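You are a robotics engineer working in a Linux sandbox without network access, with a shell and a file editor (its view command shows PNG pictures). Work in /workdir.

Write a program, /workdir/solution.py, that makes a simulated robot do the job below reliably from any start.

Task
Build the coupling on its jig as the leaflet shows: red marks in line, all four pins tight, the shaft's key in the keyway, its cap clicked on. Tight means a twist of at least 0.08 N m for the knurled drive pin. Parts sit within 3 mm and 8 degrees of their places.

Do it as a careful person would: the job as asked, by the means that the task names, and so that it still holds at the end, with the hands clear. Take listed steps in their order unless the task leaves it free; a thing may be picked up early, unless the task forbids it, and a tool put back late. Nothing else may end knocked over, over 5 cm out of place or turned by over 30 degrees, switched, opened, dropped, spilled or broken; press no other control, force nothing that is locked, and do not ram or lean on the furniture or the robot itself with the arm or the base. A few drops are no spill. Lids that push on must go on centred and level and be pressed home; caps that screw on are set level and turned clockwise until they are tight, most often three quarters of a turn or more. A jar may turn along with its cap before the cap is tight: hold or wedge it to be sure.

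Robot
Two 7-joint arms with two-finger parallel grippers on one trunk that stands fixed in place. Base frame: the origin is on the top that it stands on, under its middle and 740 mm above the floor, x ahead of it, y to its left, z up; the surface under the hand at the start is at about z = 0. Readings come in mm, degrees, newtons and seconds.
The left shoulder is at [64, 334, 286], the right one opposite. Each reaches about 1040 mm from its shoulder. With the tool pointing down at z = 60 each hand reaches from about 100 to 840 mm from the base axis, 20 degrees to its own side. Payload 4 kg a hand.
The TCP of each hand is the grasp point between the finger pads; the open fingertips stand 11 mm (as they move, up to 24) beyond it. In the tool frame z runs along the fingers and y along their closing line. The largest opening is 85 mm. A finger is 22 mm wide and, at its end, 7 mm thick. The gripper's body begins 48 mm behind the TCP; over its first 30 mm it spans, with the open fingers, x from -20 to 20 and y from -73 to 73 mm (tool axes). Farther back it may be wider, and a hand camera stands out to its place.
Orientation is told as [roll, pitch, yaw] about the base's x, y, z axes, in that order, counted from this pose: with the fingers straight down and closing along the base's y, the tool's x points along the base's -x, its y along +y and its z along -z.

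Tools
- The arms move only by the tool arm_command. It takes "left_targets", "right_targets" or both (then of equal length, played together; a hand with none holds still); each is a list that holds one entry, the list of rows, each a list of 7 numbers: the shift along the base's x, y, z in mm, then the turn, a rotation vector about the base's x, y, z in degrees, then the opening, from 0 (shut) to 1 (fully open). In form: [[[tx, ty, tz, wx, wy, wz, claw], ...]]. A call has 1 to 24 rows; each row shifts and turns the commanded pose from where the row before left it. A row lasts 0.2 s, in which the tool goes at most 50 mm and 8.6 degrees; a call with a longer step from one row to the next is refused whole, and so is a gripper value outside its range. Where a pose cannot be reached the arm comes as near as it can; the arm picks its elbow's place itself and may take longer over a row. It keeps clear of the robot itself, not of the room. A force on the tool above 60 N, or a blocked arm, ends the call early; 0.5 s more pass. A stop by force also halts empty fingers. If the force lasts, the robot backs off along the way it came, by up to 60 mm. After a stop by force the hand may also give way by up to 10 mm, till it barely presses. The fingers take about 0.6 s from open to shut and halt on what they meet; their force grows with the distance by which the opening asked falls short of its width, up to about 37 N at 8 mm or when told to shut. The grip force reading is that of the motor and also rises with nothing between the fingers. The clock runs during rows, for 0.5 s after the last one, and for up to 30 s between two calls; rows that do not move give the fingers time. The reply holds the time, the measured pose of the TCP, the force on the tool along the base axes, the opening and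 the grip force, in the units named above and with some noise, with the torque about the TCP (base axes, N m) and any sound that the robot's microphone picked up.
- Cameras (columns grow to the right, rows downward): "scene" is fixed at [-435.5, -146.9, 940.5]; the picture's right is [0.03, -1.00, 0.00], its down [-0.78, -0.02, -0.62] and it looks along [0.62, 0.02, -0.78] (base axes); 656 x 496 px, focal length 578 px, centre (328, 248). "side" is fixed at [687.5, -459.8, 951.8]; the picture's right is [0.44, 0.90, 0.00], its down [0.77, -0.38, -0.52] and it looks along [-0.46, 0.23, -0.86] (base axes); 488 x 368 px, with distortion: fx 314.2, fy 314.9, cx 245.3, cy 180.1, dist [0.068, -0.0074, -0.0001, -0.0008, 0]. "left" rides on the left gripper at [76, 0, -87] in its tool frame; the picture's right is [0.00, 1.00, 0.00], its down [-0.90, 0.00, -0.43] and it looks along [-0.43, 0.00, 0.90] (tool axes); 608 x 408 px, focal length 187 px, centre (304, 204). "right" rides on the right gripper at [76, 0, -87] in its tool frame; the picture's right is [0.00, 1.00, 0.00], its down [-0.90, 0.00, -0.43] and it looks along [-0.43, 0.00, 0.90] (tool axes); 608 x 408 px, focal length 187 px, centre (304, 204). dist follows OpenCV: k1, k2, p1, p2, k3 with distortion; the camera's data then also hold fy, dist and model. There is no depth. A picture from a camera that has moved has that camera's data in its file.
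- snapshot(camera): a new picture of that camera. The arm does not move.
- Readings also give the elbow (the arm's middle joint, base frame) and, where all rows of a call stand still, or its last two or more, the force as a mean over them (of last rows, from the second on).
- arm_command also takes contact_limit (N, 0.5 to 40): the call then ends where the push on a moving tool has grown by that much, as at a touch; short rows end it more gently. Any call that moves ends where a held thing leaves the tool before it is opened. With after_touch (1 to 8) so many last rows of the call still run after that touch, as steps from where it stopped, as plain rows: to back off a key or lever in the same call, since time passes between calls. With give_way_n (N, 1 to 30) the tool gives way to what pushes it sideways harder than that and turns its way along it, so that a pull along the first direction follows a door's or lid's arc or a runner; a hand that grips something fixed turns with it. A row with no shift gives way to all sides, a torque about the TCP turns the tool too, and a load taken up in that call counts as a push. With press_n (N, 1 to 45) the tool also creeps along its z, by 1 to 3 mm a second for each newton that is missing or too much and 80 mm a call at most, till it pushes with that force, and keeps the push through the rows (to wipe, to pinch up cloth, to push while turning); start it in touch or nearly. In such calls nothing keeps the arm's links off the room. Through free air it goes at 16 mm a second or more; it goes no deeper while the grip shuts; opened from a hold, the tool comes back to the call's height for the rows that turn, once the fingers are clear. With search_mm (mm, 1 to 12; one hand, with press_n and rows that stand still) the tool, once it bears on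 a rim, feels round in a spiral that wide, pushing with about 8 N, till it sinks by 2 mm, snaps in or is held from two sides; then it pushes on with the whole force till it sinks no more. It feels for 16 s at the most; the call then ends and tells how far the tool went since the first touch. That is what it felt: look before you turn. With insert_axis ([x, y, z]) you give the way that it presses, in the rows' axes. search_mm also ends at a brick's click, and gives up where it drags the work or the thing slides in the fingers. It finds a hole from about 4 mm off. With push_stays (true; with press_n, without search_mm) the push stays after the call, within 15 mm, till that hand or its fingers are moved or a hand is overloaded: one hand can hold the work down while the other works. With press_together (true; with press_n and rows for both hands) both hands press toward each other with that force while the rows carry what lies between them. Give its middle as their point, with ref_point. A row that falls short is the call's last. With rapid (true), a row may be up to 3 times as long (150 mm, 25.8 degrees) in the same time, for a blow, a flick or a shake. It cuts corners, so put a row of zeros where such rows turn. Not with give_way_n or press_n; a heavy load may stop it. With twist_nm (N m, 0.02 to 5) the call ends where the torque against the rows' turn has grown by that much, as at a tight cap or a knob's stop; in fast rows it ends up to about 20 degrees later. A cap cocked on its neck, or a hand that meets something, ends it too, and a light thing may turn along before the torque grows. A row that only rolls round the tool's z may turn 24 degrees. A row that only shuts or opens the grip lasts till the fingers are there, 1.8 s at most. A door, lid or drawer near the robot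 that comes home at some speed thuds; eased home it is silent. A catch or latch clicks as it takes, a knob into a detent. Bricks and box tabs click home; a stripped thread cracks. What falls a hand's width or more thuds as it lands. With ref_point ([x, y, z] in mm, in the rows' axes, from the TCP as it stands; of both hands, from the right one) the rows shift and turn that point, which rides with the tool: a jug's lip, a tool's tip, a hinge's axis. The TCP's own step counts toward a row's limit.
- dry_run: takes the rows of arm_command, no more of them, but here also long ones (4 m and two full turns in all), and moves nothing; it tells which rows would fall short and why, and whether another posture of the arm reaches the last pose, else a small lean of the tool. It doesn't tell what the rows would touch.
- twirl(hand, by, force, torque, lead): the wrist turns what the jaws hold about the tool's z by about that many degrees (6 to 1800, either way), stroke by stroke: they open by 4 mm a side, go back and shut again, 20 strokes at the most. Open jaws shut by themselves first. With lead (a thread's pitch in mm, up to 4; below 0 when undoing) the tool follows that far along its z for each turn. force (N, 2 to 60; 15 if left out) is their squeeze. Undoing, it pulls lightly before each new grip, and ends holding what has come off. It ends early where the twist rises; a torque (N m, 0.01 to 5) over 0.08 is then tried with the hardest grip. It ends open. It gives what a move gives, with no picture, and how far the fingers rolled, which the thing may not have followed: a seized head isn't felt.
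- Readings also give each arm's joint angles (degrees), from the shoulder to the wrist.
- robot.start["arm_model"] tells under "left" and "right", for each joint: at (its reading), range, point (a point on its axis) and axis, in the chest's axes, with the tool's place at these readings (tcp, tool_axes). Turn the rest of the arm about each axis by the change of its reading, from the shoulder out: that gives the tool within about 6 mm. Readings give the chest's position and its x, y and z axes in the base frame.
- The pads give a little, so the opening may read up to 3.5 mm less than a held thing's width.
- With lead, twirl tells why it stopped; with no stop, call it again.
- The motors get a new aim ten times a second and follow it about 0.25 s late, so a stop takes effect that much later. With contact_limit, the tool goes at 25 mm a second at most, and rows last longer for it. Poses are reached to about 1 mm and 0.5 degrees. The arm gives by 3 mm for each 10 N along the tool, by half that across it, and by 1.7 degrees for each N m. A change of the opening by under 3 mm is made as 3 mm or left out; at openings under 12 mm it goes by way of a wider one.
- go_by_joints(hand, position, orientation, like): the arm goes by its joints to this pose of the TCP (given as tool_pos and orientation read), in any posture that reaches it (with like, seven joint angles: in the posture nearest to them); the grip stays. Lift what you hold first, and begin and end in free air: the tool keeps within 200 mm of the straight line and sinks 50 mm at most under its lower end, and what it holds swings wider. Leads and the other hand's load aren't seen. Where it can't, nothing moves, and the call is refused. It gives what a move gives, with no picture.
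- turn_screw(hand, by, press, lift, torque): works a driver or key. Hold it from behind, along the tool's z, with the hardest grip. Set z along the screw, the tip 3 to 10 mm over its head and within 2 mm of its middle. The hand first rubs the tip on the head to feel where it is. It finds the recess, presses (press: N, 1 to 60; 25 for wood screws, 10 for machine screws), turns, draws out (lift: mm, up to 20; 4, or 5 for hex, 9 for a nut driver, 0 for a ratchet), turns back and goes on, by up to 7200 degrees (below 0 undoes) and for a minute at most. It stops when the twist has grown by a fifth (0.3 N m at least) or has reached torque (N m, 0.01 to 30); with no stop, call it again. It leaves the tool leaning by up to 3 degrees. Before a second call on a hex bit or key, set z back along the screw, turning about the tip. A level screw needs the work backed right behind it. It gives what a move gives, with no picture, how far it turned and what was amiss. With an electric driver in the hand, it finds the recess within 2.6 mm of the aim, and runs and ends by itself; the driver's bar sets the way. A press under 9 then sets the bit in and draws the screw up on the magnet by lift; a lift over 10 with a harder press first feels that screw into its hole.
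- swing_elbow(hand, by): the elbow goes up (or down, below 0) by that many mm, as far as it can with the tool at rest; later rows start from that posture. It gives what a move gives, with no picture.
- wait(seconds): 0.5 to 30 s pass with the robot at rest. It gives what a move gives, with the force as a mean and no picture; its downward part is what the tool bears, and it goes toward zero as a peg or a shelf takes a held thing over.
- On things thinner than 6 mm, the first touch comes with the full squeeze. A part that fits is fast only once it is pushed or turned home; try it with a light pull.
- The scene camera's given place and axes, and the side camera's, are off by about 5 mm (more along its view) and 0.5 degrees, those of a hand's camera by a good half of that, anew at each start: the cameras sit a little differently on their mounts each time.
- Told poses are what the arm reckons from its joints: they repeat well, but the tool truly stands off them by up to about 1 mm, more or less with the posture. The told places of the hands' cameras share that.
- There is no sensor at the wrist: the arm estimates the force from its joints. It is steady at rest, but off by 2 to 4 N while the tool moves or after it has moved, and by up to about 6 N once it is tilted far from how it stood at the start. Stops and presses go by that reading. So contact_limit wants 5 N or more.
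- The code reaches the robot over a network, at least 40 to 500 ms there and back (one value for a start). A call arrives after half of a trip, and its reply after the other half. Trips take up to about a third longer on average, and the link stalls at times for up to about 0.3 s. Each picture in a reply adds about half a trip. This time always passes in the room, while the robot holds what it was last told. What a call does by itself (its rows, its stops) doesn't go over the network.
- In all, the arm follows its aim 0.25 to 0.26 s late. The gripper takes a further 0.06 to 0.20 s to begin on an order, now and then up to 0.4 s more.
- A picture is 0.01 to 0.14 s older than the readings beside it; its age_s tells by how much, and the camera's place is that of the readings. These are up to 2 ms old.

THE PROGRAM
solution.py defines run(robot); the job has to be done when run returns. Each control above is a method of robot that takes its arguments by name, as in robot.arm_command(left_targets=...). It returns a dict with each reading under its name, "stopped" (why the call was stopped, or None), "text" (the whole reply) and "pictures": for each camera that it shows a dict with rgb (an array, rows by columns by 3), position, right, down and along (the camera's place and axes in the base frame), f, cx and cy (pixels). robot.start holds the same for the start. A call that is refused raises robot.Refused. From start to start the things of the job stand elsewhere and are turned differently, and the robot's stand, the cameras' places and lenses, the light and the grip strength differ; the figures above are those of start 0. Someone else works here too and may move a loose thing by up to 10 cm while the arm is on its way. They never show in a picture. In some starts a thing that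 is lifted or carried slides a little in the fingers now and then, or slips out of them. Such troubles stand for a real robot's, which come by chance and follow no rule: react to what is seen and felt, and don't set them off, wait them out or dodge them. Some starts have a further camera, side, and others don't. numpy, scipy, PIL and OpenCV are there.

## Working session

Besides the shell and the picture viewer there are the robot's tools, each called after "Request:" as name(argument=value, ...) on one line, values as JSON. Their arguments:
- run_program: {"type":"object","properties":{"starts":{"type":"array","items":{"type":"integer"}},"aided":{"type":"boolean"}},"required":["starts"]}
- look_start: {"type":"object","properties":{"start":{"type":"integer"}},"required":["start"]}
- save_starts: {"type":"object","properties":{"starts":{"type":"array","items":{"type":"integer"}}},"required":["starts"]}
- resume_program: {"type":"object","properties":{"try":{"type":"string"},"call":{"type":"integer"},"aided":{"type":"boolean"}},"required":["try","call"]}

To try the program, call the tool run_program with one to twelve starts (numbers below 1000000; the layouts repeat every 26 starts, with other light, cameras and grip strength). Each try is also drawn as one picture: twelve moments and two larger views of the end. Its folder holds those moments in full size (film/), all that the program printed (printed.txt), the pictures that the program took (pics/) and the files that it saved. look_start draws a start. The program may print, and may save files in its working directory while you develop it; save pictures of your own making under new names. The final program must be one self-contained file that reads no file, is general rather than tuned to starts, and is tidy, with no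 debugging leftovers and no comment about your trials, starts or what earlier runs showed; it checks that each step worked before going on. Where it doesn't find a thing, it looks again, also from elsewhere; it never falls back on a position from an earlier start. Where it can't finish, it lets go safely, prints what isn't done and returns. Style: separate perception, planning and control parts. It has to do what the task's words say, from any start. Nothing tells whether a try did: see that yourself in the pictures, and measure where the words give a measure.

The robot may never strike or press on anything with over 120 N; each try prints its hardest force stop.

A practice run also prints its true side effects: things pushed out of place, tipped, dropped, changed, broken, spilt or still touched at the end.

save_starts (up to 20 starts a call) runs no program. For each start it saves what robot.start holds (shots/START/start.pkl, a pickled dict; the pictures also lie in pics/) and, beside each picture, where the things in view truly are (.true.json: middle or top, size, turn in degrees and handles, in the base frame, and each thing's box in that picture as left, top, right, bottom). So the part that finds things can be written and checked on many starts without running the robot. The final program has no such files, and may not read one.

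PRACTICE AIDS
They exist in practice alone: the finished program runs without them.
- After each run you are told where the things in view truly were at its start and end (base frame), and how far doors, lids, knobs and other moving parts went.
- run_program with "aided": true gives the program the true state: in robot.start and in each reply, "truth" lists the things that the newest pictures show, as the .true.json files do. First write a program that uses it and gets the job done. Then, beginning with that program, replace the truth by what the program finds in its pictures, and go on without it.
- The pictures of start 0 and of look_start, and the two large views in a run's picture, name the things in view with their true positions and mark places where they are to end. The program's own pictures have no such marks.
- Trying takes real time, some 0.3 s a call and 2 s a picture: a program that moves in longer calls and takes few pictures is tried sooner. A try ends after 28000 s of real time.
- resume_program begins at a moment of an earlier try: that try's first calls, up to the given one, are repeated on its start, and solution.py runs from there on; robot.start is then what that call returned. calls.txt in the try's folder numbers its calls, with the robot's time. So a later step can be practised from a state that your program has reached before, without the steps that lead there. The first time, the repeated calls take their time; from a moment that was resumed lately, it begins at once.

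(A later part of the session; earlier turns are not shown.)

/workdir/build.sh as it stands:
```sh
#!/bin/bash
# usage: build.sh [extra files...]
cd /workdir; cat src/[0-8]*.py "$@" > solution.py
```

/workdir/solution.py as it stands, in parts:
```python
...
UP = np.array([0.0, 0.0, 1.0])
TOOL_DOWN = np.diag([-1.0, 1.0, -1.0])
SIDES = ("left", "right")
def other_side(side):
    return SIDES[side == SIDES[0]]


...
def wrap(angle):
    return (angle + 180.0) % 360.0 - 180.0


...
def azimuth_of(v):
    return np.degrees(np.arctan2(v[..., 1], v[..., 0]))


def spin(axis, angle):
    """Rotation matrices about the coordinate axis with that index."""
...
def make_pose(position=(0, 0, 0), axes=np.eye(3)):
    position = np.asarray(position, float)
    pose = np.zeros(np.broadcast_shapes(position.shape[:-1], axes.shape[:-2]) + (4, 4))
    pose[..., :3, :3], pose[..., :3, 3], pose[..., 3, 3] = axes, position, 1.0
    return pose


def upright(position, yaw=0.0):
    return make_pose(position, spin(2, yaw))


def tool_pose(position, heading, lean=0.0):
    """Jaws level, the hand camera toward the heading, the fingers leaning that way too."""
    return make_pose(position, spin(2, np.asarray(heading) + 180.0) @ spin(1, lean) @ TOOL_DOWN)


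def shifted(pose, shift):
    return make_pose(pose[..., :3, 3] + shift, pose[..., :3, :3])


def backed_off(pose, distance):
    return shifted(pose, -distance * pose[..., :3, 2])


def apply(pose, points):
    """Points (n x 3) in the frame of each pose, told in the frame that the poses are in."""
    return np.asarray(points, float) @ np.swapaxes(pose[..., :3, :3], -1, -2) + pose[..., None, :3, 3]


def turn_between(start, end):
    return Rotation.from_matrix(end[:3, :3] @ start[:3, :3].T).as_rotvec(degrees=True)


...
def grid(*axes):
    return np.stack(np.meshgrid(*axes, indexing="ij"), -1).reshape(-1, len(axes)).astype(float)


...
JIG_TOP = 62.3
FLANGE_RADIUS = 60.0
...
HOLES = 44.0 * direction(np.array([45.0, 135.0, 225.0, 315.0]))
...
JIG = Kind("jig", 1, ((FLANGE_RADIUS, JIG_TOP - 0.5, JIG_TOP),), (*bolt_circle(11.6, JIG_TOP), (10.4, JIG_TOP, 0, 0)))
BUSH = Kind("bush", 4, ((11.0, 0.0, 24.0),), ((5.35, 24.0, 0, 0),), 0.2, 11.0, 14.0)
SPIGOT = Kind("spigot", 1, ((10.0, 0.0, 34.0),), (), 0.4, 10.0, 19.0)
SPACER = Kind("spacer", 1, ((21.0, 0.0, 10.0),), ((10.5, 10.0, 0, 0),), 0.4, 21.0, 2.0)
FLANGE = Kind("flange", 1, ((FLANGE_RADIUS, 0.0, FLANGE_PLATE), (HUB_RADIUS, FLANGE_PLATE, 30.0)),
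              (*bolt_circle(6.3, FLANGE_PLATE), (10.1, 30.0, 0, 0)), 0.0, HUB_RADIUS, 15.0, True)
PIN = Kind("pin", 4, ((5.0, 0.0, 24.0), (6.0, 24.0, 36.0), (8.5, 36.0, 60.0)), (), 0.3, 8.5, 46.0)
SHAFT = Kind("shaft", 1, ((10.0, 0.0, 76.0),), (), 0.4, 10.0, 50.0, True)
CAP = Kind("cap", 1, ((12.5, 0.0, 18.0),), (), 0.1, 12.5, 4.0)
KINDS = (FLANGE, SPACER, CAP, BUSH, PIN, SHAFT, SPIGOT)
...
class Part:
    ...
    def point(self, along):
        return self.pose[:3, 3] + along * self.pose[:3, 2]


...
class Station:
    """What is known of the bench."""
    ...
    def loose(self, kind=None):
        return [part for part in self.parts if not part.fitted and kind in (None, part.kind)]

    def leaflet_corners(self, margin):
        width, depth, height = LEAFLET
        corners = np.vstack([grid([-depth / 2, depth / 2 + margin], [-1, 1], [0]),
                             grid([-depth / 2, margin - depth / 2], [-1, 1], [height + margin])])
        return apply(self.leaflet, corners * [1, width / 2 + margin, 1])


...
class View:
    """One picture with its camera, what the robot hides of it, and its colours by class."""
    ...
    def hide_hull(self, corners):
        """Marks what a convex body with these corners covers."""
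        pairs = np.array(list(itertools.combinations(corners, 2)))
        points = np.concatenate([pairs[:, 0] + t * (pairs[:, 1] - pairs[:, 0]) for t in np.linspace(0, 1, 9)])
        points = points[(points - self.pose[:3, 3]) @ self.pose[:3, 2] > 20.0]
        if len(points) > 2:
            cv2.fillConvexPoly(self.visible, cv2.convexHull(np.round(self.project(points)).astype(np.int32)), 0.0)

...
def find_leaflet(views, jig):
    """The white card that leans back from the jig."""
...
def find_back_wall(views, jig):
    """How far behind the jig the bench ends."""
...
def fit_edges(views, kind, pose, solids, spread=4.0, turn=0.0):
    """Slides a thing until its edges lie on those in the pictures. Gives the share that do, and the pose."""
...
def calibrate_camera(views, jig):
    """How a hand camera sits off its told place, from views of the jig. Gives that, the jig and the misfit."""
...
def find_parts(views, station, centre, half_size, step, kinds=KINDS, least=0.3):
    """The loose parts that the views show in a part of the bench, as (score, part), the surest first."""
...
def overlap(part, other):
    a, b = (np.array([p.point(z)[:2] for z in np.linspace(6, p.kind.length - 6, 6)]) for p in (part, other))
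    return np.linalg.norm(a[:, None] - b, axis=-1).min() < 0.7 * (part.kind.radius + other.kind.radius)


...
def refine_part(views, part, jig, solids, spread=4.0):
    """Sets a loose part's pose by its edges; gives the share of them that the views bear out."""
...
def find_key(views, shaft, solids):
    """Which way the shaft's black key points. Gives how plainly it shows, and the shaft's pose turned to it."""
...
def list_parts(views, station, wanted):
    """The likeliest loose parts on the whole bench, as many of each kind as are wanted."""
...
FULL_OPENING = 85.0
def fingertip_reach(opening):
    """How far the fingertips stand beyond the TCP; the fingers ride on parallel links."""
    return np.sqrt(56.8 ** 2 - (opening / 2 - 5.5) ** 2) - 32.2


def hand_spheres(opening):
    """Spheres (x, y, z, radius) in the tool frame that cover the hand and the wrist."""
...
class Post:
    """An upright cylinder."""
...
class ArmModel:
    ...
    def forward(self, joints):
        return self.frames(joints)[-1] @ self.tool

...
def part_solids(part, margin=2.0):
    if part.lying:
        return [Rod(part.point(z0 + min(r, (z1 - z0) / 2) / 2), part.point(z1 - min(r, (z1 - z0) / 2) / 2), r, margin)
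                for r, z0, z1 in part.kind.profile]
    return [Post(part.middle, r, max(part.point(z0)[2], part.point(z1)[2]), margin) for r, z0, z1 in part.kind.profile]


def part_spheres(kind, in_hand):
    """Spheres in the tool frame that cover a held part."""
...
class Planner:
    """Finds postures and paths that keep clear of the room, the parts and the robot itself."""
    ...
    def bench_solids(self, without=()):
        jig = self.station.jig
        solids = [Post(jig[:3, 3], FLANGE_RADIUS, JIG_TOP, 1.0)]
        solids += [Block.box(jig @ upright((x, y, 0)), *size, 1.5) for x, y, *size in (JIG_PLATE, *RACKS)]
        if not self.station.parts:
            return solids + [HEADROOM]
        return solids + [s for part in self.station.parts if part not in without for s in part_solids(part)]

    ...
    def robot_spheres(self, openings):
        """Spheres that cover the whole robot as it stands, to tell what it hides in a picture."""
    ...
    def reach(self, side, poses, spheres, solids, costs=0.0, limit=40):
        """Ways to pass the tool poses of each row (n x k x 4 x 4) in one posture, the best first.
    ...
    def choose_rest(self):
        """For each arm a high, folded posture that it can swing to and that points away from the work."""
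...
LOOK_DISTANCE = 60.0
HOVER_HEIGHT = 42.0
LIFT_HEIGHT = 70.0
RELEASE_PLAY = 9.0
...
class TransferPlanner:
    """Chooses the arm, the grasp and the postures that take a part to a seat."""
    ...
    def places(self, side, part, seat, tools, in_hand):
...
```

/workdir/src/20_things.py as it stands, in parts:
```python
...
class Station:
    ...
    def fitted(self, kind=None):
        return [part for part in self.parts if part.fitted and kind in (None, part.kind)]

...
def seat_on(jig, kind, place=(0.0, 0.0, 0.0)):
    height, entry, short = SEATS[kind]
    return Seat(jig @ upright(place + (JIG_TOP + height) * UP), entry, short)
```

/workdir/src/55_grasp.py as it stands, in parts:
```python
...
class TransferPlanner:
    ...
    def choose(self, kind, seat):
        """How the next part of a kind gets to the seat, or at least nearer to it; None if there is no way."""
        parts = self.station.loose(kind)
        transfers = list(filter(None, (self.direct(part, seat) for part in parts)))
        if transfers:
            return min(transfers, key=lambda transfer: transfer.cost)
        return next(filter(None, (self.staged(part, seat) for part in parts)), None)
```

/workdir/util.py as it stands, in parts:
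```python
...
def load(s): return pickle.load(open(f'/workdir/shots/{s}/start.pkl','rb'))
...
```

```bash
cd /workdir && cat > src/60_control.py <<'EOF'


# ======================================================================================
# Control
# ======================================================================================

class Trouble(Exception):
    """A step did not go as planned."""


class Missing(Trouble):
    """Some part is not where it was last seen."""


class Arms:
    """Moves the arms, keeps their last readings and takes pictures."""

    def __init__(self, robot, planner):
        self.robot, self.planner = robot, planner
        self.reading = robot.start
        self.opening = {side: FULL_OPENING for side in SIDES}
        self.load = {side: np.zeros((0, 4)) for side in SIDES}
        self.resting = set()
        self.camera_fix = {side: np.eye(4) for side in SIDES}

    def call(self, control, **arguments):
        self.reading = getattr(self.robot, control)(**arguments)
        for side in SIDES:
            self.planner.joints[side] = np.array(self.reading[f"{side}_joint angles"], float)
        return self.reading

    def pose(self, side):
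        axes = Rotation.from_euler("xyz", self.reading[f"{side}_orientation"], degrees=True).as_matrix()
        return make_pose(self.reading[f"{side}_tool_pos"], axes @ TOOL_DOWN)

    def width(self, side):
        return self.reading[f"{side}_grip_width"]

    def spheres(self, side):
        return np.vstack([hand_spheres(self.width(side)), self.load[side]])

    def view_of(self, camera, picture):
        view = View(camera, picture, self.planner.robot_spheres({side: self.spheres(side) for side in SIDES}))
        view.pose = view.told @ self.camera_fix.get(camera, np.eye(4))
        if self.planner.station.leaflet is not None:
            view.hide_hull(self.planner.station.leaflet_corners(6.0))
        return view

    def look(self, camera):
        return self.view_of(camera, self.robot.snapshot(camera=camera)["pictures"][camera])

    def rows(self, side, steps, **options):
        """Plays steps of (shift, turn); tells why they were stopped, if they were."""
        claw = self.opening[side] / FULL_OPENING
        rows = [[*map(float, step), claw] for step in steps]
        for first in range(0, len(rows), 24):
            if self.call("arm_command", **{f"{side}_targets": [rows[first:first + 24]]}, **options)["stopped"]:
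                break
        return self.reading["stopped"]

    def move(self, side, target, speed=100.0, **options):
        """A straight move that starts and ends gently."""
        pose = self.pose(side)
        step = np.concatenate([target[:3, 3] - pose[:3, 3], turn_between(pose, target)])
        count = int(max(np.linalg.norm(step[:3]) / (0.2 * speed), np.linalg.norm(step[3:]) / 5.0)) + 2
        shares = np.linspace(0, 1, count + 1)
        shares = np.diff(shares - 0.5 * np.sin(2 * np.pi * shares) / (2 * np.pi))
        return self.rows(side, [*(shares[:, None] * step), np.zeros(6)], **options)

    def settle(self, side, target):
        """Takes out what is left between the tool and a pose that it has just gone to."""
        pose = self.pose(side)
        shift, turn = target[:3, 3] - pose[:3, 3], turn_between(pose, target)
        if np.linalg.norm(shift) > 0.6 or np.linalg.norm(turn) > 0.5:
            self.move(side, target, 25.0)

    def feel_toward(self, side, target, speed=25.0, limit=7.0):
        """Goes toward a pose until something is touched; tells how far short of it the tool is."""
        self.move(side, target, speed, contact_limit=limit)
        return np.linalg.norm(target[:3, 3] - self.pose(side)[:3, 3])

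    def set_opening(self, side, opening):
        self.opening[side] = float(np.clip(opening, 0.0, FULL_OPENING))
        self.rows(side, np.zeros((2, 6)))

    def travel(self, side, goal):
        """Takes the arm through free air to a posture, the other arm having made room."""
        self.rest(other_side(side))
        self.resting.discard(side)
        self._travel_alone(side, goal)

    def rest(self, side):
        if side not in self.resting:
            self._travel_alone(side, self.planner.rest[side])
            self.resting.add(side)

    def _travel_alone(self, side, goal):
        for clearance in (20.0, 10.0, 35.0, 4.0):
            path = self.planner.path(side, goal, self.spheres(side), self.planner.bench_solids(), clearance)
            if path is not None and all(self._swing(side, joints) for joints in path):
                return
        raise Trouble(f"no clear way for the {side} arm")

    def _swing(self, side, joints, halvings=3):
        """One straight joint move, taken in halves where the robot refuses it whole."""
        pose = self.planner.models[side].forward(joints)
        angles = Rotation.from_matrix(pose[:3, :3] @ TOOL_DOWN).as_euler("xyz", degrees=True)
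        try:
            self.call("go_by_joints", hand=side, position=pose[:3, 3].tolist(), orientation=angles.tolist(),
                      like=joints.tolist())
        except self.robot.Refused:
            middle = (self.planner.joints[side] + joints) / 2
            return halvings > 0 and all(self._swing(side, goal, halvings - 1) for goal in (middle, joints))
        if self.reading["stopped"]:
            raise Trouble(f"the {side} arm was stopped on its way: {self.reading['stopped']}")
        return True
EOF
cat > src/70_look.py <<'EOF'


class Eyes:
    """Carries the hand cameras about and keeps what is known of the station up to date."""

    SURVEYS = (grid([-110, 130], [-400, -140, 120, 380], [0]), grid([-190, 10, 210], [-520, -260, 0, 260, 520], [0]))
    SURVEY_AIM = (35, 0, 230)

    def __init__(self, arms):
        self.arms, self.planner, self.station = arms, arms.planner, arms.planner.station
        self.jig_as_seen = {}

    def find_station(self):
        """Finds the jig, the leaflet and the wall; the hands turn to look about if that is needed."""
        arms, station = self.arms, self.station
        views = [arms.view_of(camera, picture) for camera, picture in arms.reading["pictures"].items()]
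        sweeps = {side: 80.0 * np.sign(self.planner.joints[side][6] * self.planner.models[side].signs[6]) for side in SIDES}
        for least, rise in ((0.45, 40.0), (0.45, 0.0), (0.25, 0.0), (0.25, None)):
            jig_score, jig = find_jig(views)
            leaflet_score, leaflet = find_leaflet(views, jig)
            if min(jig_score, leaflet_score) > least:
                station.jig, station.leaflet, station.wall = jig, leaflet, find_back_wall(views, jig)
                return
            for side in SIDES if rise is not None else ():
                arms.move(side, shifted(arms.pose(side), rise * UP))
                pose = arms.pose(side)
                arms.move(side, make_pose(pose[:3, 3], spin(2, sweeps[side]) @ pose[:3, :3]))
                views.append(arms.look(side))
        raise Trouble("the jig was not found")

    def viewpoint(self, target, aim, sides=SIDES, heading=None, lean=0.0):
        ways = [self.planner.viewpoint(side, target, aim, self.arms.spheres(side), heading, lean) for side in sides]
        return min(filter(None, ways), key=lambda way: way.cost, default=None)

    def look_from(self, way):
        self.arms.travel(way.side, way.joints)
        return self.arms.look(way.side)

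    def calibrate(self, side):
        """Finds how the hand camera truly sits, by looking at the jig from all round."""
        top, views = self.station.jig[:3, 3] + JIG_TOP * UP, []
        heading = azimuth_of(top - self.planner.models[side].base)
        for turn, distance, lean in ((-135, 85, 0), (-45, 85, 0), (0, 85, 45), (0, 220, 0), (45, 85, 0), (135, 85, 0), (135, 85, -30)):
            way = self.viewpoint(top, (0, 0, distance), [side], heading + turn, lean)
            if way:
                views.append(self.look_from(way))
        fix, jig, match = calibrate_camera(views, self.station.jig)
        if len(views) < 3 or match < 0.4:
            raise Trouble(f"the {side} camera did not make out the jig")
        self.arms.camera_fix[side] = fix
        self.station.jig = self.jig_as_seen[side] = jig
        return views

    def survey(self, targets):
        """Both arms look over their share of these places."""
        shares, views = {side: [] for side in SIDES}, []
        for target in targets:
            way = self.viewpoint(target, self.SURVEY_AIM)
            if way:
                shares[way.side].append(target)
        for side in sorted(SIDES, key=lambda s: np.linalg.norm(self.planner.models[s].base - self.station.jig[:3, 3])):
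            if side not in self.jig_as_seen:
                views += self.calibrate(side)
            while shares[side]:
                here = self.arms.pose(side)[:3, 3]
                shares[side].sort(key=lambda target: -np.linalg.norm(target - here))
                way = self.viewpoint(shares[side].pop(), self.SURVEY_AIM, [side])
                if way:
                    views.append(self.look_from(way))
        return views

    def take_stock(self):
        """Lists the loose parts afresh, looking from more places if some are not seen at first."""
        station, views = self.station, []
        station.parts, station.surveyed = station.fitted(), False
        wanted = {kind: kind.count - len(station.fitted(kind)) for kind in KINDS}
        for targets in self.SURVEYS:
            views += self.survey(apply(station.jig, targets))
            found = list_parts(views, station, wanted)
            if len(found) == sum(wanted.values()):
                break
        station.parts, station.surveyed = station.parts + found, True

    def confirm(self, side, part):
        """Sets a loose part's pose by a close look."""
        view, solids = self.arms.look(side), self.planner.bench_solids([part])
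        near = [p for _, p in find_parts([view], self.station, part.middle, 130, 1.5, [part.kind], 0.25)]
        others = [p for p in self.station.parts if p is not part]
        for seen in [Part(part.kind, part.pose), *(p for p in near if not any(overlap(p, o) for o in others))]:
            if refine_part([view], seen, self.station.jig, solids) > 0.33:
                part.pose = seen.pose
                return view
        raise Missing(f"the {part.kind.name} is not where it was")

    def study_key(self, shaft):
        """Walks round the standing shaft until its key faces the camera."""
        solids, heading, views = self.planner.bench_solids([shaft]), None, []
        for _ in range(6):
            way = self.viewpoint(shaft.point(14.0), (0, 0, 125), heading=heading, lean=-15.0)
            if way is None:
                break
            self.arms.travel(way.side, way.joints)
            views.append(self.confirm(way.side, shaft))
            plainness, pose = find_key(views, shaft.pose, solids)
            camera, key = azimuth_of(views[-1].pose[:3, 3] - shaft.middle), azimuth_of(pose[:3, 0])
            if plainness > 0.2 and (abs(wrap(camera - key)) < 30.0 or heading is not None and abs(wrap(heading - key)) < 15.0):
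                shaft.pose = pose
                return
            heading = key if plainness > 0.2 else (camera if heading is None else heading) + 105.0
        raise Trouble("the shaft's key was not seen")

    def see_coupling(self, side, view):
        """Where the jig and the upper flange stand by this arm's reckoning."""
        solids = [solid for part in self.station.fitted() if part.kind is not FLANGE for solid in part_solids(part, 0.5)]
        flanges = self.station.fitted(FLANGE)
        jig = self.jig_as_seen[side]
        if flanges:
            start = upright((*jig[:2, 3], flanges[0].pose[2, 3]), azimuth_of(flanges[0].pose[:3, 0]))
            share, pose = fit_edges([view], FLANGE, start, solids, 2.0, 15.0)
            if share > 0.4:
                flanges[0].pose = pose
        else:
            share, pose = fit_edges([view], JIG, jig, solids, 2.0, 2.5)
            if share > 0.4:
                self.jig_as_seen[side] = pose
        return share > 0.4
EOF
cat > src/80_job.py <<'EOF'


class Hands:
    """The handling of one part at a time: picking it up, fitting it, and putting it back if that fails."""

    TIGHTENING_TORQUE = 0.15
    TWIRL_TIPS = JIG_TOP + 42.2  # the fingertips' height on a pin's head: just above the hub

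    def __init__(self, arms, eyes):
        self.arms, self.eyes, self.planner, self.station = arms, eyes, arms.planner, arms.planner.station

    # ---- picking up

    def aim_at(self, transfer):
        """Brings the hand near the part and looks. Gives the pose to grasp it from, or None if it has moved."""
        side, part = transfer.pick.side, transfer.part
        self.arms.set_opening(side, transfer.opening)
        self.arms.travel(side, transfer.pick.joints)
        planned = Part(part.kind, part.pose)
        self.eyes.confirm(side, part)
        if np.linalg.norm(part.middle - planned.middle) > 4.0 or np.linalg.norm(turn_between(planned.pose, part.pose)) > 8.0:
            return None
        return part.pose @ np.linalg.inv(planned.pose) @ transfer.pick.poses[3]

    def grasp(self, transfer, grasp):
        """Takes hold of the part; gives its pose in the hand."""
        arms, side, part = self.arms, transfer.pick.side, transfer.part
        arms.move(side, backed_off(grasp, 30.0))
        arms.settle(side, backed_off(grasp, 30.0))
        if arms.feel_toward(side, grasp) < 2.5:
            arms.settle(side, grasp)
            arms.set_opening(side, 0.0)
            if self.holding(transfer):
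                hold = np.linalg.inv(arms.pose(side)) @ part.pose
                return shifted(hold, (0.0, -apply(hold, apply(np.linalg.inv(part.pose), [grasp[:3, 3]]))[0, 1], 0.0))
            arms.set_opening(side, transfer.opening)
        arms.move(side, backed_off(grasp, LOOK_DISTANCE))
        raise Trouble(f"the hand did not get hold of the {part.kind.name}")

    def holding(self, transfer):
        return -3.5 < self.arms.width(transfer.pick.side) - transfer.width < 2.5

    def keep(self, transfer):
        if not self.holding(transfer):
            raise Missing(f"the {transfer.part.kind.name} slipped out of the hand")

    # ---- putting down

    def let_go(self, transfer):
        arms, side = self.arms, transfer.pick.side
        arms.set_opening(side, transfer.width + RELEASE_PLAY)
        arms.load[side] = np.zeros((0, 4))
        arms.move(side, backed_off(arms.pose(side), 50.0))

    def set_down(self, transfer, target, hold):
        arms, side = self.arms, transfer.pick.side
        arms.move(side, shifted(target, 20.0 * UP))
        arms.feel_toward(side, shifted(target, -0.5 * UP), 10.0, 6.0)
        self.keep(transfer)
        transfer.part.pose = arms.pose(side) @ hold
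        self.let_go(transfer)

    def insert(self, transfer, target):
        """Lowers the part into its seat, feeling for the hole if it meets the rim."""
        arms, side, seat = self.arms, transfer.pick.side, transfer.seat
        above = shifted(target, (seat.entry - seat.short + 4.0) * UP)

        def height():
            self.keep(transfer)
            return arms.pose(side)[2, 3] - target[2, 3]

        arms.feel_toward(side, above)
        arms.settle(side, above)
        arms.feel_toward(side, shifted(target, -0.7 * UP), 10.0, 6.0)
        if height() > 2.5:
            arms.rows(side, np.zeros((8, 6)), press_n=9.0, insert_axis=[0, 0, -1], search_mm=4.0)
        if height() > 2.5:
            arms.move(side, shifted(arms.pose(side), (seat.entry + HOVER_HEIGHT - height()) * UP), 40.0)
            raise Trouble(f"the {transfer.part.kind.name} did not go in")

    def click_on(self, side):
        arms = self.arms
        start = arms.pose(side)
        for depth in (5.0, 8.0, 11.0):
            arms.feel_toward(side, shifted(start, -depth * UP), 5.0, 32.0)
            if "snap" in arms.reading["text"]:
                arms.move(side, shifted(start, -1.0 * UP), 10.0)
                return
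        arms.move(side, shifted(start, HOVER_HEIGHT * UP), 40.0)
        raise Trouble("the cap did not click")

    # ---- whole moves

    def carry_out(self, transfer, place):
        """Does a transfer; tells whether the part is now fitted."""
        arms, side, part, seat = self.arms, transfer.pick.side, transfer.part, transfer.seat
        grasp = self.aim_at(transfer)
        if grasp is None:
            return False
        hold = self.grasp(transfer, grasp)
        self.station.parts.remove(part)
        arms.load[side] = part_spheres(part.kind, hold)
        self.probe(transfer, hold, "shut")
        arms.move(side, shifted(grasp, LIFT_HEIGHT * UP))
        lifted = self.planner.joints[side]
        try:
            self.keep(transfer)
            arms.travel(side, transfer.place.joints)
            self.keep(transfer)
            view = self.probe(transfer, hold, "hover")
            wanted = transfer.place.poses[2] @ np.linalg.inv(transfer.pick.poses[4]) @ np.linalg.inv(np.eye(4))
            if seat.on_bench:
                self.set_down(transfer, transfer.place.poses[2], hold)
            else:
                self.eyes.see_coupling(side, view)
                flanges = self.station.fitted(FLANGE)
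                base = flanges[0].pose * [[1], [1], [0], [1]] + np.diag([0, 0, 1, 0]) if flanges else self.eyes.jig_as_seen[side]
                seat = seat_on(base, part.kind, place)
                axes = base[:3, :3] @ self.station.jig[:3, :3].T @ transfer.place.poses[2][:3, :3]
                self.insert(transfer, make_pose(seat.pose[:3, 3] + seat.short * UP - axes @ hold[:3, 3], axes))
                if part.kind is CAP:
                    self.click_on(side)
                self.let_go(transfer)
                part.pose, part.fitted = shifted(seat.pose, seat.short * (part.kind is PIN) * UP), True
        except Trouble:
            if self.holding(transfer):
                arms.travel(side, lifted)
                self.set_down(transfer, grasp, hold)
                self.station.parts.append(part)
                raise
            arms.load[side] = np.zeros((0, 4))
            raise Missing(f"the {part.kind.name} slipped out of the hand")
        self.station.parts.append(part)
        return part.fitted

    def probe(self, transfer, hold, tag):
        return self.arms.look(transfer.pick.side)

    def tighten(self, pin):
        """Turns a pin that stands in its hole until it is tight."""
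        arms, opening = self.arms, 2 * PIN.grip_radius + 10.0
        grips = tool_pose((*pin.pose[:2, 3], self.TWIRL_TIPS + fingertip_reach(2 * PIN.grip_radius)), np.arange(0.0, 360.0, 15.0))
        hand = hand_spheres(opening)
        swept = np.vstack([np.column_stack([hand[:, :3] @ spin(2, turn), hand[:, 3]]) for turn in range(0, 360, 30)])
        poses = np.stack([backed_off(grips, 50.0), grips], 1)
        ways = [way for side in SIDES for way in self.planner.reach(side, poses, [hand, swept], [])]
        if not ways:
            raise Trouble("a pin is out of reach")
        way = min(ways, key=lambda way: way.cost + (way.joints[6] / 100) ** 2)
        side = way.side
        arms.set_opening(side, opening)
        arms.travel(side, way.joints)
        share, pose = fit_edges([arms.look(side)], PIN, pin.pose, [Post(self.station.jig[:3, 3], FLANGE_RADIUS, JIG_TOP + 21.0, 0.0)], 3.0)
        if share > 0.3:
            pin.pose = pose
        spot, turned, tight = (*pin.pose[:2, 3], way.poses[1][2, 3]), 0.0, False
        for _ in range(8):
            grip = tool_pose(spot, azimuth_of(arms.pose(side)[:3, 0]))
            if arms.feel_toward(side, grip) > 2.5:
                break
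            reading = arms.call("twirl", hand=side, by=360, force=15, torque=self.TIGHTENING_TORQUE)
            turned += reading["fingers rolled"]
            tight = bool(reading["stopped"]) and reading["fingers rolled"] < 15.0
            if tight:
                break
        arms.move(side, backed_off(arms.pose(side), 50.0))
        if not tight:
            raise Trouble("a pin did not come tight")
        pin.pose = shifted(pin.pose, -5.0 * UP)


class Job:
    """The leaflet's steps in their order, each tried again after a fresh look if it goes wrong."""

    def __init__(self, robot):
        self.station = Station()
        self.planner = Planner(robot.start, self.station)
        self.transfers = TransferPlanner(self.planner)
        self.arms = Arms(robot, self.planner)
        self.eyes = Eyes(self.arms)
        self.hands = Hands(self.arms, self.eyes)
        centre = np.zeros(3)
        self.steps = [("find the jig", self.find_jig),
                      *((f"put in bush {k + 1}", self.fit, BUSH, hole) for k, hole in enumerate(HOLES)),
                      ("put in the spigot", self.fit, SPIGOT, centre),
                      ("put on the spacer", self.fit, SPACER, centre),
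                      ("put on the flange", self.fit, FLANGE, centre),
                      *((f"put in pin {k + 1}", self.fit, PIN, hole) for k, hole in enumerate(HOLES)),
                      *((f"tighten pin {k + 1}", self.tighten, k) for k in range(PIN.count)),
                      ("put in the shaft", self.fit, SHAFT, centre),
                      ("click on the cap", self.fit, CAP, centre)]

    def find_jig(self):
        self.eyes.find_station()
        self.planner.choose_rest()

    def fit(self, kind, place):
        for _ in range(6):
            if not self.station.surveyed:
                self.eyes.take_stock()
            if not self.station.loose(kind):
                raise Missing(f"no {kind.name} was found")
            if kind is SHAFT:
                self.eyes.study_key(self.station.loose(SHAFT)[0])
            transfer = self.transfers.choose(kind, seat_on(self.station.jig, kind, place))
            if transfer is None:
                raise Missing(f"no way to bring a {kind.name} to its place")
            if self.hands.carry_out(transfer, place):
                return
        raise Trouble(f"the {kind.name} kept moving")

    def tighten(self, index):
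        self.hands.tighten(self.station.fitted(PIN)[index])

    def attempt(self, name, action, *arguments):
        for _ in range(4):
            try:
                action(*arguments)
                return True
            except Trouble as trouble:
                print(f"{name}: {trouble}")
                self.station.surveyed &= not isinstance(trouble, Missing)
        return False

    def run(self):
        while self.steps and self.attempt(*self.steps[0]):
            self.steps.pop(0)
        for side in sorted(self.planner.rest, key=self.arms.resting.__contains__):
            self.attempt(f"clear the {side} hand", self.arms.rest, side)
        print("Not done: " + ", ".join(step[0] for step in self.steps) if self.steps else "The coupling is built.")


def run(robot):
    Job(robot).run()
EOF
cat > tmp/dbg.py <<'EOF'

import pickle, time, traceback, copy, sys
np.set_printoptions(precision=1,suppress=True,linewidth=200)
LOG=open('log.txt','w')
def log(*a): print(*a,file=LOG,flush=True)
def note(*a): print(*a);log(*a)
_call=Arms.call;NC=[0];TRUTH=[[]];KEEP=[]
def _logged(self,control,**a):
    side=a.get('hand') or ('left' if 'left_targets' in a else 'right')
    opt={k:v for k,v in a.items() if k not in('left_targets','right_targets','hand','position','orientation','like')}
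    try: r=_call(self,control,**a)
    except self.robot.Refused as e: log('  REFUSED',control,e);raise
    NC[0]+=1;extra=[l[:90] for l in r['text'].split('\n') if l and not l.startswith(('left','right','time_s','chest'))]
    log('  ',NC[0],r['time_s'],sys._getframe(2).f_code.co_name,control[:5],side[0],opt or '',*[r[side+'_'+k] for k in('tool_pos','wrist_force','grip_width')],extra or '')
    return r
Arms.call=_logged
def _look(self,camera):
    r=self.robot.snapshot(camera=camera);NC[0]+=1;TRUTH[0]=r.get('truth',[])
    v=self.view_of(camera,r['pictures'][camera]);v.n=NC[0];log('  ',NC[0],'look',camera,sys._getframe(1).f_code.co_name)
    st=self.planner.station
    KEEP.append(dict(n=NC[0],by=sys._getframe(1).f_code.co_name,cam=camera,pic={k:(cv2.imencode('.png',np.ascontiguousarray(x[...,:3]))[1].tobytes() if k=='rgb' else x) for k,x in r['pictures'][camera].items()},fix=self.camera_fix.get(camera),tool=self.pose(camera) if camera in SIDES else None,truth=TRUTH[0],
      sph=self.planner.robot_spheres({s:self.spheres(s) for s in SIDES}).astype(np.float32),jig=st.jig,leaflet=st.leaflet,wall=st.wall,parts=[(p.kind.name,p.pose,p.fitted) for p in st.parts]))
    return v
Arms.look=_look
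TN={'bush':'bush','spigot':'spigot','spacer':'spacer','flange':'flange','pin':'drive pin','shaft':'keyed shaft','cap':'cap'}
def true_near(kind,p):
    T=[t for t in TRUTH[0] if TN[kind.name] in t['name'] and 'box' not in t['name']]
    return min(T,key=lambda t:np.linalg.norm(t['centre']-p)) if T else None
def _probe(self,transfer,hold,tag):
    side=transfer.pick.side;v=self.arms.look(side);T=self.arms.pose(side);p=Part(transfer.part.kind,T@hold);t=true_near(p.kind,p.middle)
    KEEP[-1].update(tag=tag,kind=p.kind.name,hold=hold,width=transfer.width)
    if t: log('     in hand',tag,'true-believed',T[:3,:3].T@(t['centre']-p.middle),'tilt',t['tilt'],round(np.degrees(np.arccos(np.clip(p.pose[2,2],-1,1)))),'yaw',round(wrap(t['yaw']-90-azimuth_of(p.pose[:3,0]))) if p.kind.keyed else '')
    return v
Hands.probe=_probe
_co=Hands.carry_out
def _carry(self,t,*a):
    lean=lambda T:round(np.degrees(np.arctan2(T[2,0],-T[2,2])))
    log('TRANSFER',t.part.kind.name,t.part.middle,t.pick.side,'stage' if t.seat.on_bench else '',lean(t.pick.poses[0]),lean(t.place.poses[0]),t.width,t.opening,round(t.cost,1),t.pick.joints,t.place.joints)
    return _co(self,t,*a)
Hands.carry_out=_carry
_att=Job.attempt
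def _attempt(self,name,*a):
    log('STEP',name,'after call',NC[0]);st=self.station
    pickle.dump(dict(left=len(self.steps),station=(st.jig,st.leaflet,st.wall,[(p.kind.name,p.pose,p.fitted) for p in st.parts],st.surveyed),fix=self.arms.camera_fix,seen=self.eyes.jig_as_seen,rest=self.planner.rest,resting=self.arms.resting,opening=self.arms.opening,
       start={k:({c:{'position':p['position']} for c,p in v.items()} if k=='pictures' else v) for k,v in self.start.items() if k!='truth'}),open('state_%d.pkl'%NC[0],'wb'))
    return _att(self,name,*a)
Job.attempt=_attempt
_print=print
def print(*a,**k):
    _print(*a,**k)
    if 'file' not in k: _print('>>',*a,file=LOG,flush=True)
def note(*a): print(*a)
RESUME=None
def run(robot):
    try:
        if RESUME:
            import base64
            S=pickle.loads(base64.b64decode(RESUME[1]));now=robot.start;robot.start=S['start'];job=Job(robot);robot.start=now;st=job.station;NC[0]=RESUME[0]
            st.jig,st.leaflet,st.wall,P,st.surveyed=S['station'];st.parts=[Part([k for k in KINDS if k.name==n][0],p,f) for n,p,f in P]
            job.arms.camera_fix,job.eyes.jig_as_seen,job.planner.rest,job.arms.resting,job.arms.opening=S['fix'],S['seen'],S['rest'],S['resting'],S['opening']
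            job.steps=job.steps[-S['left']:];job.start=S['start'];job.arms.call('wait',seconds=0.5)
        else: job=Job(robot);job.start=dict(robot.start)
        job.run()
    except Exception: print(traceback.format_exc())
    pickle.dump(KEEP,open('keep.pkl','wb'))
EOF
cat > res.sh <<'EOF'
#!/bin/sh
# res.sh TRY CALL: debug build that resumes from that try's saved state
python3 -c "
import base64;print('RESUME=($2,%r)'%base64.b64encode(open('/workdir/runs/$1/state_$2.pkl','rb').read()).decode())" > /workdir/tmp/resume.py
/workdir/build.sh tmp/dbg.py tmp/resume.py
EOF
chmod +x res.sh; ./build.sh tmp/dbg.py; python3 -m pyflakes solution.py 2>&1 | head; python3 -c "import ast;ast.parse(open('solution.py').read())"
```

```text
python3.13: No module named pyflakes
```

Request:
run_program(starts=[0,1,2,3], aided=true)

```text
start 0: the program ran to its end; ended at 1430 s after 442 calls; force stops 0; side effects: none; picture: runs/017_start0/film.png
truly, at the start (base frame, mm): buffer bush middle [101.0, -235.0, 12.0], turned 129.0 degrees; buffer bush middle [178.0, -277.0, 12.0], turned 96.0 degrees; buffer bush middle [496.0, -204.0, 12.0], turned 83.0 degrees; buffer bush middle [475.0, -379.0, 12.0], turned -118.0 degrees; centring spigot middle [11.0, -179.0, 17.0], turned 35.0 degrees; bronze spacer middle [243.0, -33.0, 5.0], turned -54.0 degrees; coupling flange middle [-4.0, 194.0, 15.0], turned 73.0 degrees; keyed shaft middle [180.0, -47.0, 38.0], turned 50.0 degrees; shaft cap middle [184.0, 48.0, 9.0], turned 22.0 degrees; knurled drive pin middle [438.0, -160.0, 9.0], turned 92.0 degrees; knurled drive pin middle [190.0, -140.0, 15.0], turned 111.0 degrees; knurled drive pin middle [529.0, -483.0, 9.0], turned 51.0 degrees; knurled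 drive pin middle [360.0, -299.0, 9.0], turned 156.0 degrees; leaflet middle [531.0, -36.0, 133.0], turned -43.0 degrees
truly, at the end (base frame, mm): buffer bush middle [218.0, -191.0, 58.0], turned 120.0 degrees; buffer bush middle [306.0, -190.0, 58.0], turned 60.0 degrees; buffer bush middle [262.0, -235.0, 58.0], turned 60.0 degrees; buffer bush middle [261.0, -147.0, 58.0], turned -30.0 degrees; centring spigot middle [262.0, -191.0, 63.0], turned 37.0 degrees; bronze spacer middle [262.0, -191.0, 67.0], turned -128.0 degrees; coupling flange middle [262.0, -191.0, 87.0], turned -44.0 degrees; keyed shaft middle [261.0, -192.0, 118.0], turned -43.0 degrees; shaft cap middle [262.0, -191.0, 150.0], turned 13.0 degrees; knurled drive pin middle [262.0, -235.0, 80.0], turned -49.0 degrees; knurled drive pin middle [218.0, -192.0, 80.0], turned -52.0 degrees; knurled drive pin middle [261.0, -147.0, 80.0], turned -167.0 degrees; knurled drive pin middle [306.0, -190.0, 80.0], turned -45.0 degrees; buffer box middle [219.0, 417.0, 26.0], turned -37.0 degrees
put in pin 1: the pin slipped out of the hand
put in pin 4: the pin slipped out of the hand
The coupling is built.

start 1: the program ran to its end; ended at 1372 s after 426 calls; force stops 0; side effects: none; picture: runs/017_start1/film.png
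truly, at the start (base frame, mm): buffer bush middle [185.0, 194.0, 12.0], turned 176.0 degrees; buffer bush middle [260.0, -74.0, 12.0], turned 73.0 degrees; buffer bush middle [384.0, -171.0, 12.0], turned -83.0 degrees; buffer bush middle [91.0, -70.0, 12.0], turned 24.0 degrees; centring spigot middle [152.0, -27.0, 17.0], turned -120.0 degrees; bronze spacer middle [250.0, 285.0, 5.0], turned 44.0 degrees; coupling flange middle [209.0, 498.0, 15.0], turned 27.0 degrees; keyed shaft middle [333.0, 226.0, 38.0], turned -144.0 degrees; shaft cap middle [99.0, 166.0, 9.0], turned -160.0 degrees; knurled drive pin middle [370.0, 66.0, 9.0], turned 66.0 degrees; knurled drive pin middle [293.0, 90.0, 9.0], turned 13.0 degrees; knurled drive pin middle [-44.0, -114.0, 9.0], turned -178.0 degrees; knurled drive pin middle [219.0, -252.0, 9.0], turned 115.0 degrees; leaflet middle [538.0, 103.0, 133.0], turned -83.0 degrees; buffer box middle [600.0, 540.0, 26.0], turned -82.0 degrees
truly, at the end (base frame, mm): buffer bush middle [231.0, 112.0, 58.0], turned -105.0 degrees; buffer bush middle [231.0, 49.0, 58.0], turned 75.0 degrees; buffer bush middle [169.0, 49.0, 58.0], turned -45.0 degrees; buffer bush middle [168.0, 111.0, 58.0], turned 75.0 degrees; centring spigot middle [200.0, 80.0, 63.0], turned 61.0 degrees; bronze spacer middle [200.0, 80.0, 67.0], turned 102.0 degrees; coupling flange middle [200.0, 80.0, 87.0], turned -89.0 degrees; keyed shaft middle [198.0, 80.0, 118.0], turned -87.0 degrees; shaft cap middle [200.0, 81.0, 150.0], turned 168.0 degrees; knurled drive pin middle [169.0, 49.0, 80.0], turned -90.0 degrees; knurled drive pin middle [168.0, 111.0, 80.0], turned 59.0 degrees; knurled drive pin middle [231.0, 112.0, 80.0], turned -31.0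 degrees; knurled drive pin middle [231.0, 50.0, 80.0], turned -43.0 degrees
The coupling is built.

start 2: the program ran to its end; ended at 497 s after 212 calls; force stops 0; side effects: none; picture: runs/017_start2/film.png
truly, at the start (base frame, mm): buffer bush middle [41.0, 84.0, 12.0], turned -23.0 degrees; buffer bush middle [304.0, 47.0, 12.0], turned -106.0 degrees; buffer bush middle [284.0, -147.0, 12.0], turned -119.0 degrees; buffer bush middle [182.0, -194.0, 12.0], turned -3.0 degrees; centring spigot middle [86.0, 246.0, 17.0], turned -10.0 degrees; bronze spacer middle [209.0, 269.0, 5.0], turned -172.0 degrees; coupling flange middle [205.0, 440.0, 15.0], turned 144.0 degrees; keyed shaft middle [290.0, 245.0, 38.0], turned -13.0 degrees; shaft cap middle [304.0, 303.0, 9.0], turned 126.0 degrees; knurled drive pin middle [237.0, -126.0, 9.0], turned 149.0 degrees; knurled drive pin middle [116.0, 147.0, 9.0], turned 160.0 degrees; knurled drive pin middle [287.0, -208.0, 9.0], turned -57.0 degrees; knurled drive pin middle [217.0, -36.0, 9.0], turned 144.0 degrees; leaflet middle [492.0, 24.0, 133.0], turned -77.0 degrees; buffer box middle [600.0, 590.0, 26.0], turned -82.0 degrees
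truly, at the end (base frame, mm): buffer bush middle [169.0, 161.0, 58.0], turned -158.0 degrees; buffer bush middle [168.0, 99.0, 58.0], turned -105.0 degrees; buffer bush middle [231.0, 99.0, 58.0], turned -60.0 degrees; buffer bush middle [231.0, 161.0, 58.0], turned -120.0 degrees; centring spigot middle [200.0, 130.0, 63.0], turned -145.0 degrees; bronze spacer middle [209.0, 269.0, 5.0], turned -172.0 degrees; coupling flange middle [205.0, 440.0, 15.0], turned 144.0 degrees; keyed shaft middle [290.0, 245.0, 38.0], turned -13.0 degrees; shaft cap middle [304.0, 303.0, 9.0], turned 126.0 degrees; knurled drive pin middle [237.0, -126.0, 9.0], turned 149.0 degrees; knurled drive pin middle [116.0, 147.0, 9.0], turned 160.0 degrees; knurled drive pin middle [287.0, -208.0, 9.0], turned -57.0 degrees; knurled drive pin middle [217.0, -36.0, 9.0], turned 144.0 degrees
put on the spacer: the hand did not get hold of the spacer
put on the spacer: the hand did not get hold of the spacer
put on the spacer: the hand did not get hold of the spacer
put on the spacer: the hand did not get hold of the spacer
Not done: put on the spacer, put on the flange, put in pin 1, put in pin 2, put in pin 3, put in pin 4, tighten pin 1, tighten pin 2, tighten pin 3, tighten pin 4, put in the shaft, click on the cap

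start 3: the program ran to its end; ended at 1429 s after 461 calls; force stops 0; side effects: none; picture: runs/017_start3/film.png
truly, at the start (base frame, mm): buffer bush middle [521.0, -251.0, 12.0], turned 167.0 degrees; buffer bush middle [510.0, -378.0, 12.0], turned 171.0 degrees; buffer bush middle [463.0, -222.0, 12.0], turned -23.0 degrees; buffer bush middle [511.0, -310.0, 12.0], turned -146.0 degrees; centring spigot middle [169.0, -358.0, 17.0], turned 60.0 degrees; bronze spacer middle [377.0, -141.0, 5.0], turned 14.0 degrees; coupling flange middle [228.0, 84.0, 15.0], turned 132.0 degrees; keyed shaft middle [249.0, -142.0, 38.0], turned -77.0 degrees; shaft cap middle [69.0, -207.0, 9.0], turned -169.0 degrees; knurled drive pin middle [170.0, -250.0, 9.0], turned -139.0 degrees; knurled drive pin middle [553.0, -578.0, 9.0], turned 3.0 degrees; knurled drive pin middle [416.0, -356.0, 9.0], turned 7.0 degrees; knurled drive pin middle [388.0, -515.0, 9.0], turned -40.0 degrees; leaflet middle [578.0, -58.0, 133.0], turned -52.0 degrees
truly, at the end (base frame, mm): buffer bush middle [288.0, -262.0, 58.0], turned -150.0 degrees; buffer bush middle [376.0, -261.0, 58.0], turned -120.0 degrees; buffer bush middle [333.0, -306.0, 58.0], turned -30.0 degrees; buffer bush middle [332.0, -218.0, 58.0], turned -90.0 degrees; centring spigot middle [332.0, -262.0, 63.0], turned -110.0 degrees; bronze spacer middle [332.0, -262.0, 67.0], turned 42.0 degrees; coupling flange middle [332.0, -262.0, 87.0], turned -44.0 degrees; keyed shaft middle [331.0, -263.0, 118.0], turned -44.0 degrees; shaft cap middle [333.0, -262.0, 150.0], turned -92.0 degrees; knurled drive pin middle [332.0, -218.0, 80.0], turned 72.0 degrees; knurled drive pin middle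 [333.0, -306.0, 80.0], turned -88.0 degrees; knurled drive pin middle [288.0, -262.0, 80.0], turned 170.0 degrees; knurled drive pin middle [376.0, -262.0, 80.0], turned 118.0 degrees; buffer box middle [290.0, 346.0, 26.0], turned -37.0 degrees
put on the flange: the flange slipped out of the hand
put in pin 2: the pin slipped out of the hand
The coupling is built.
```

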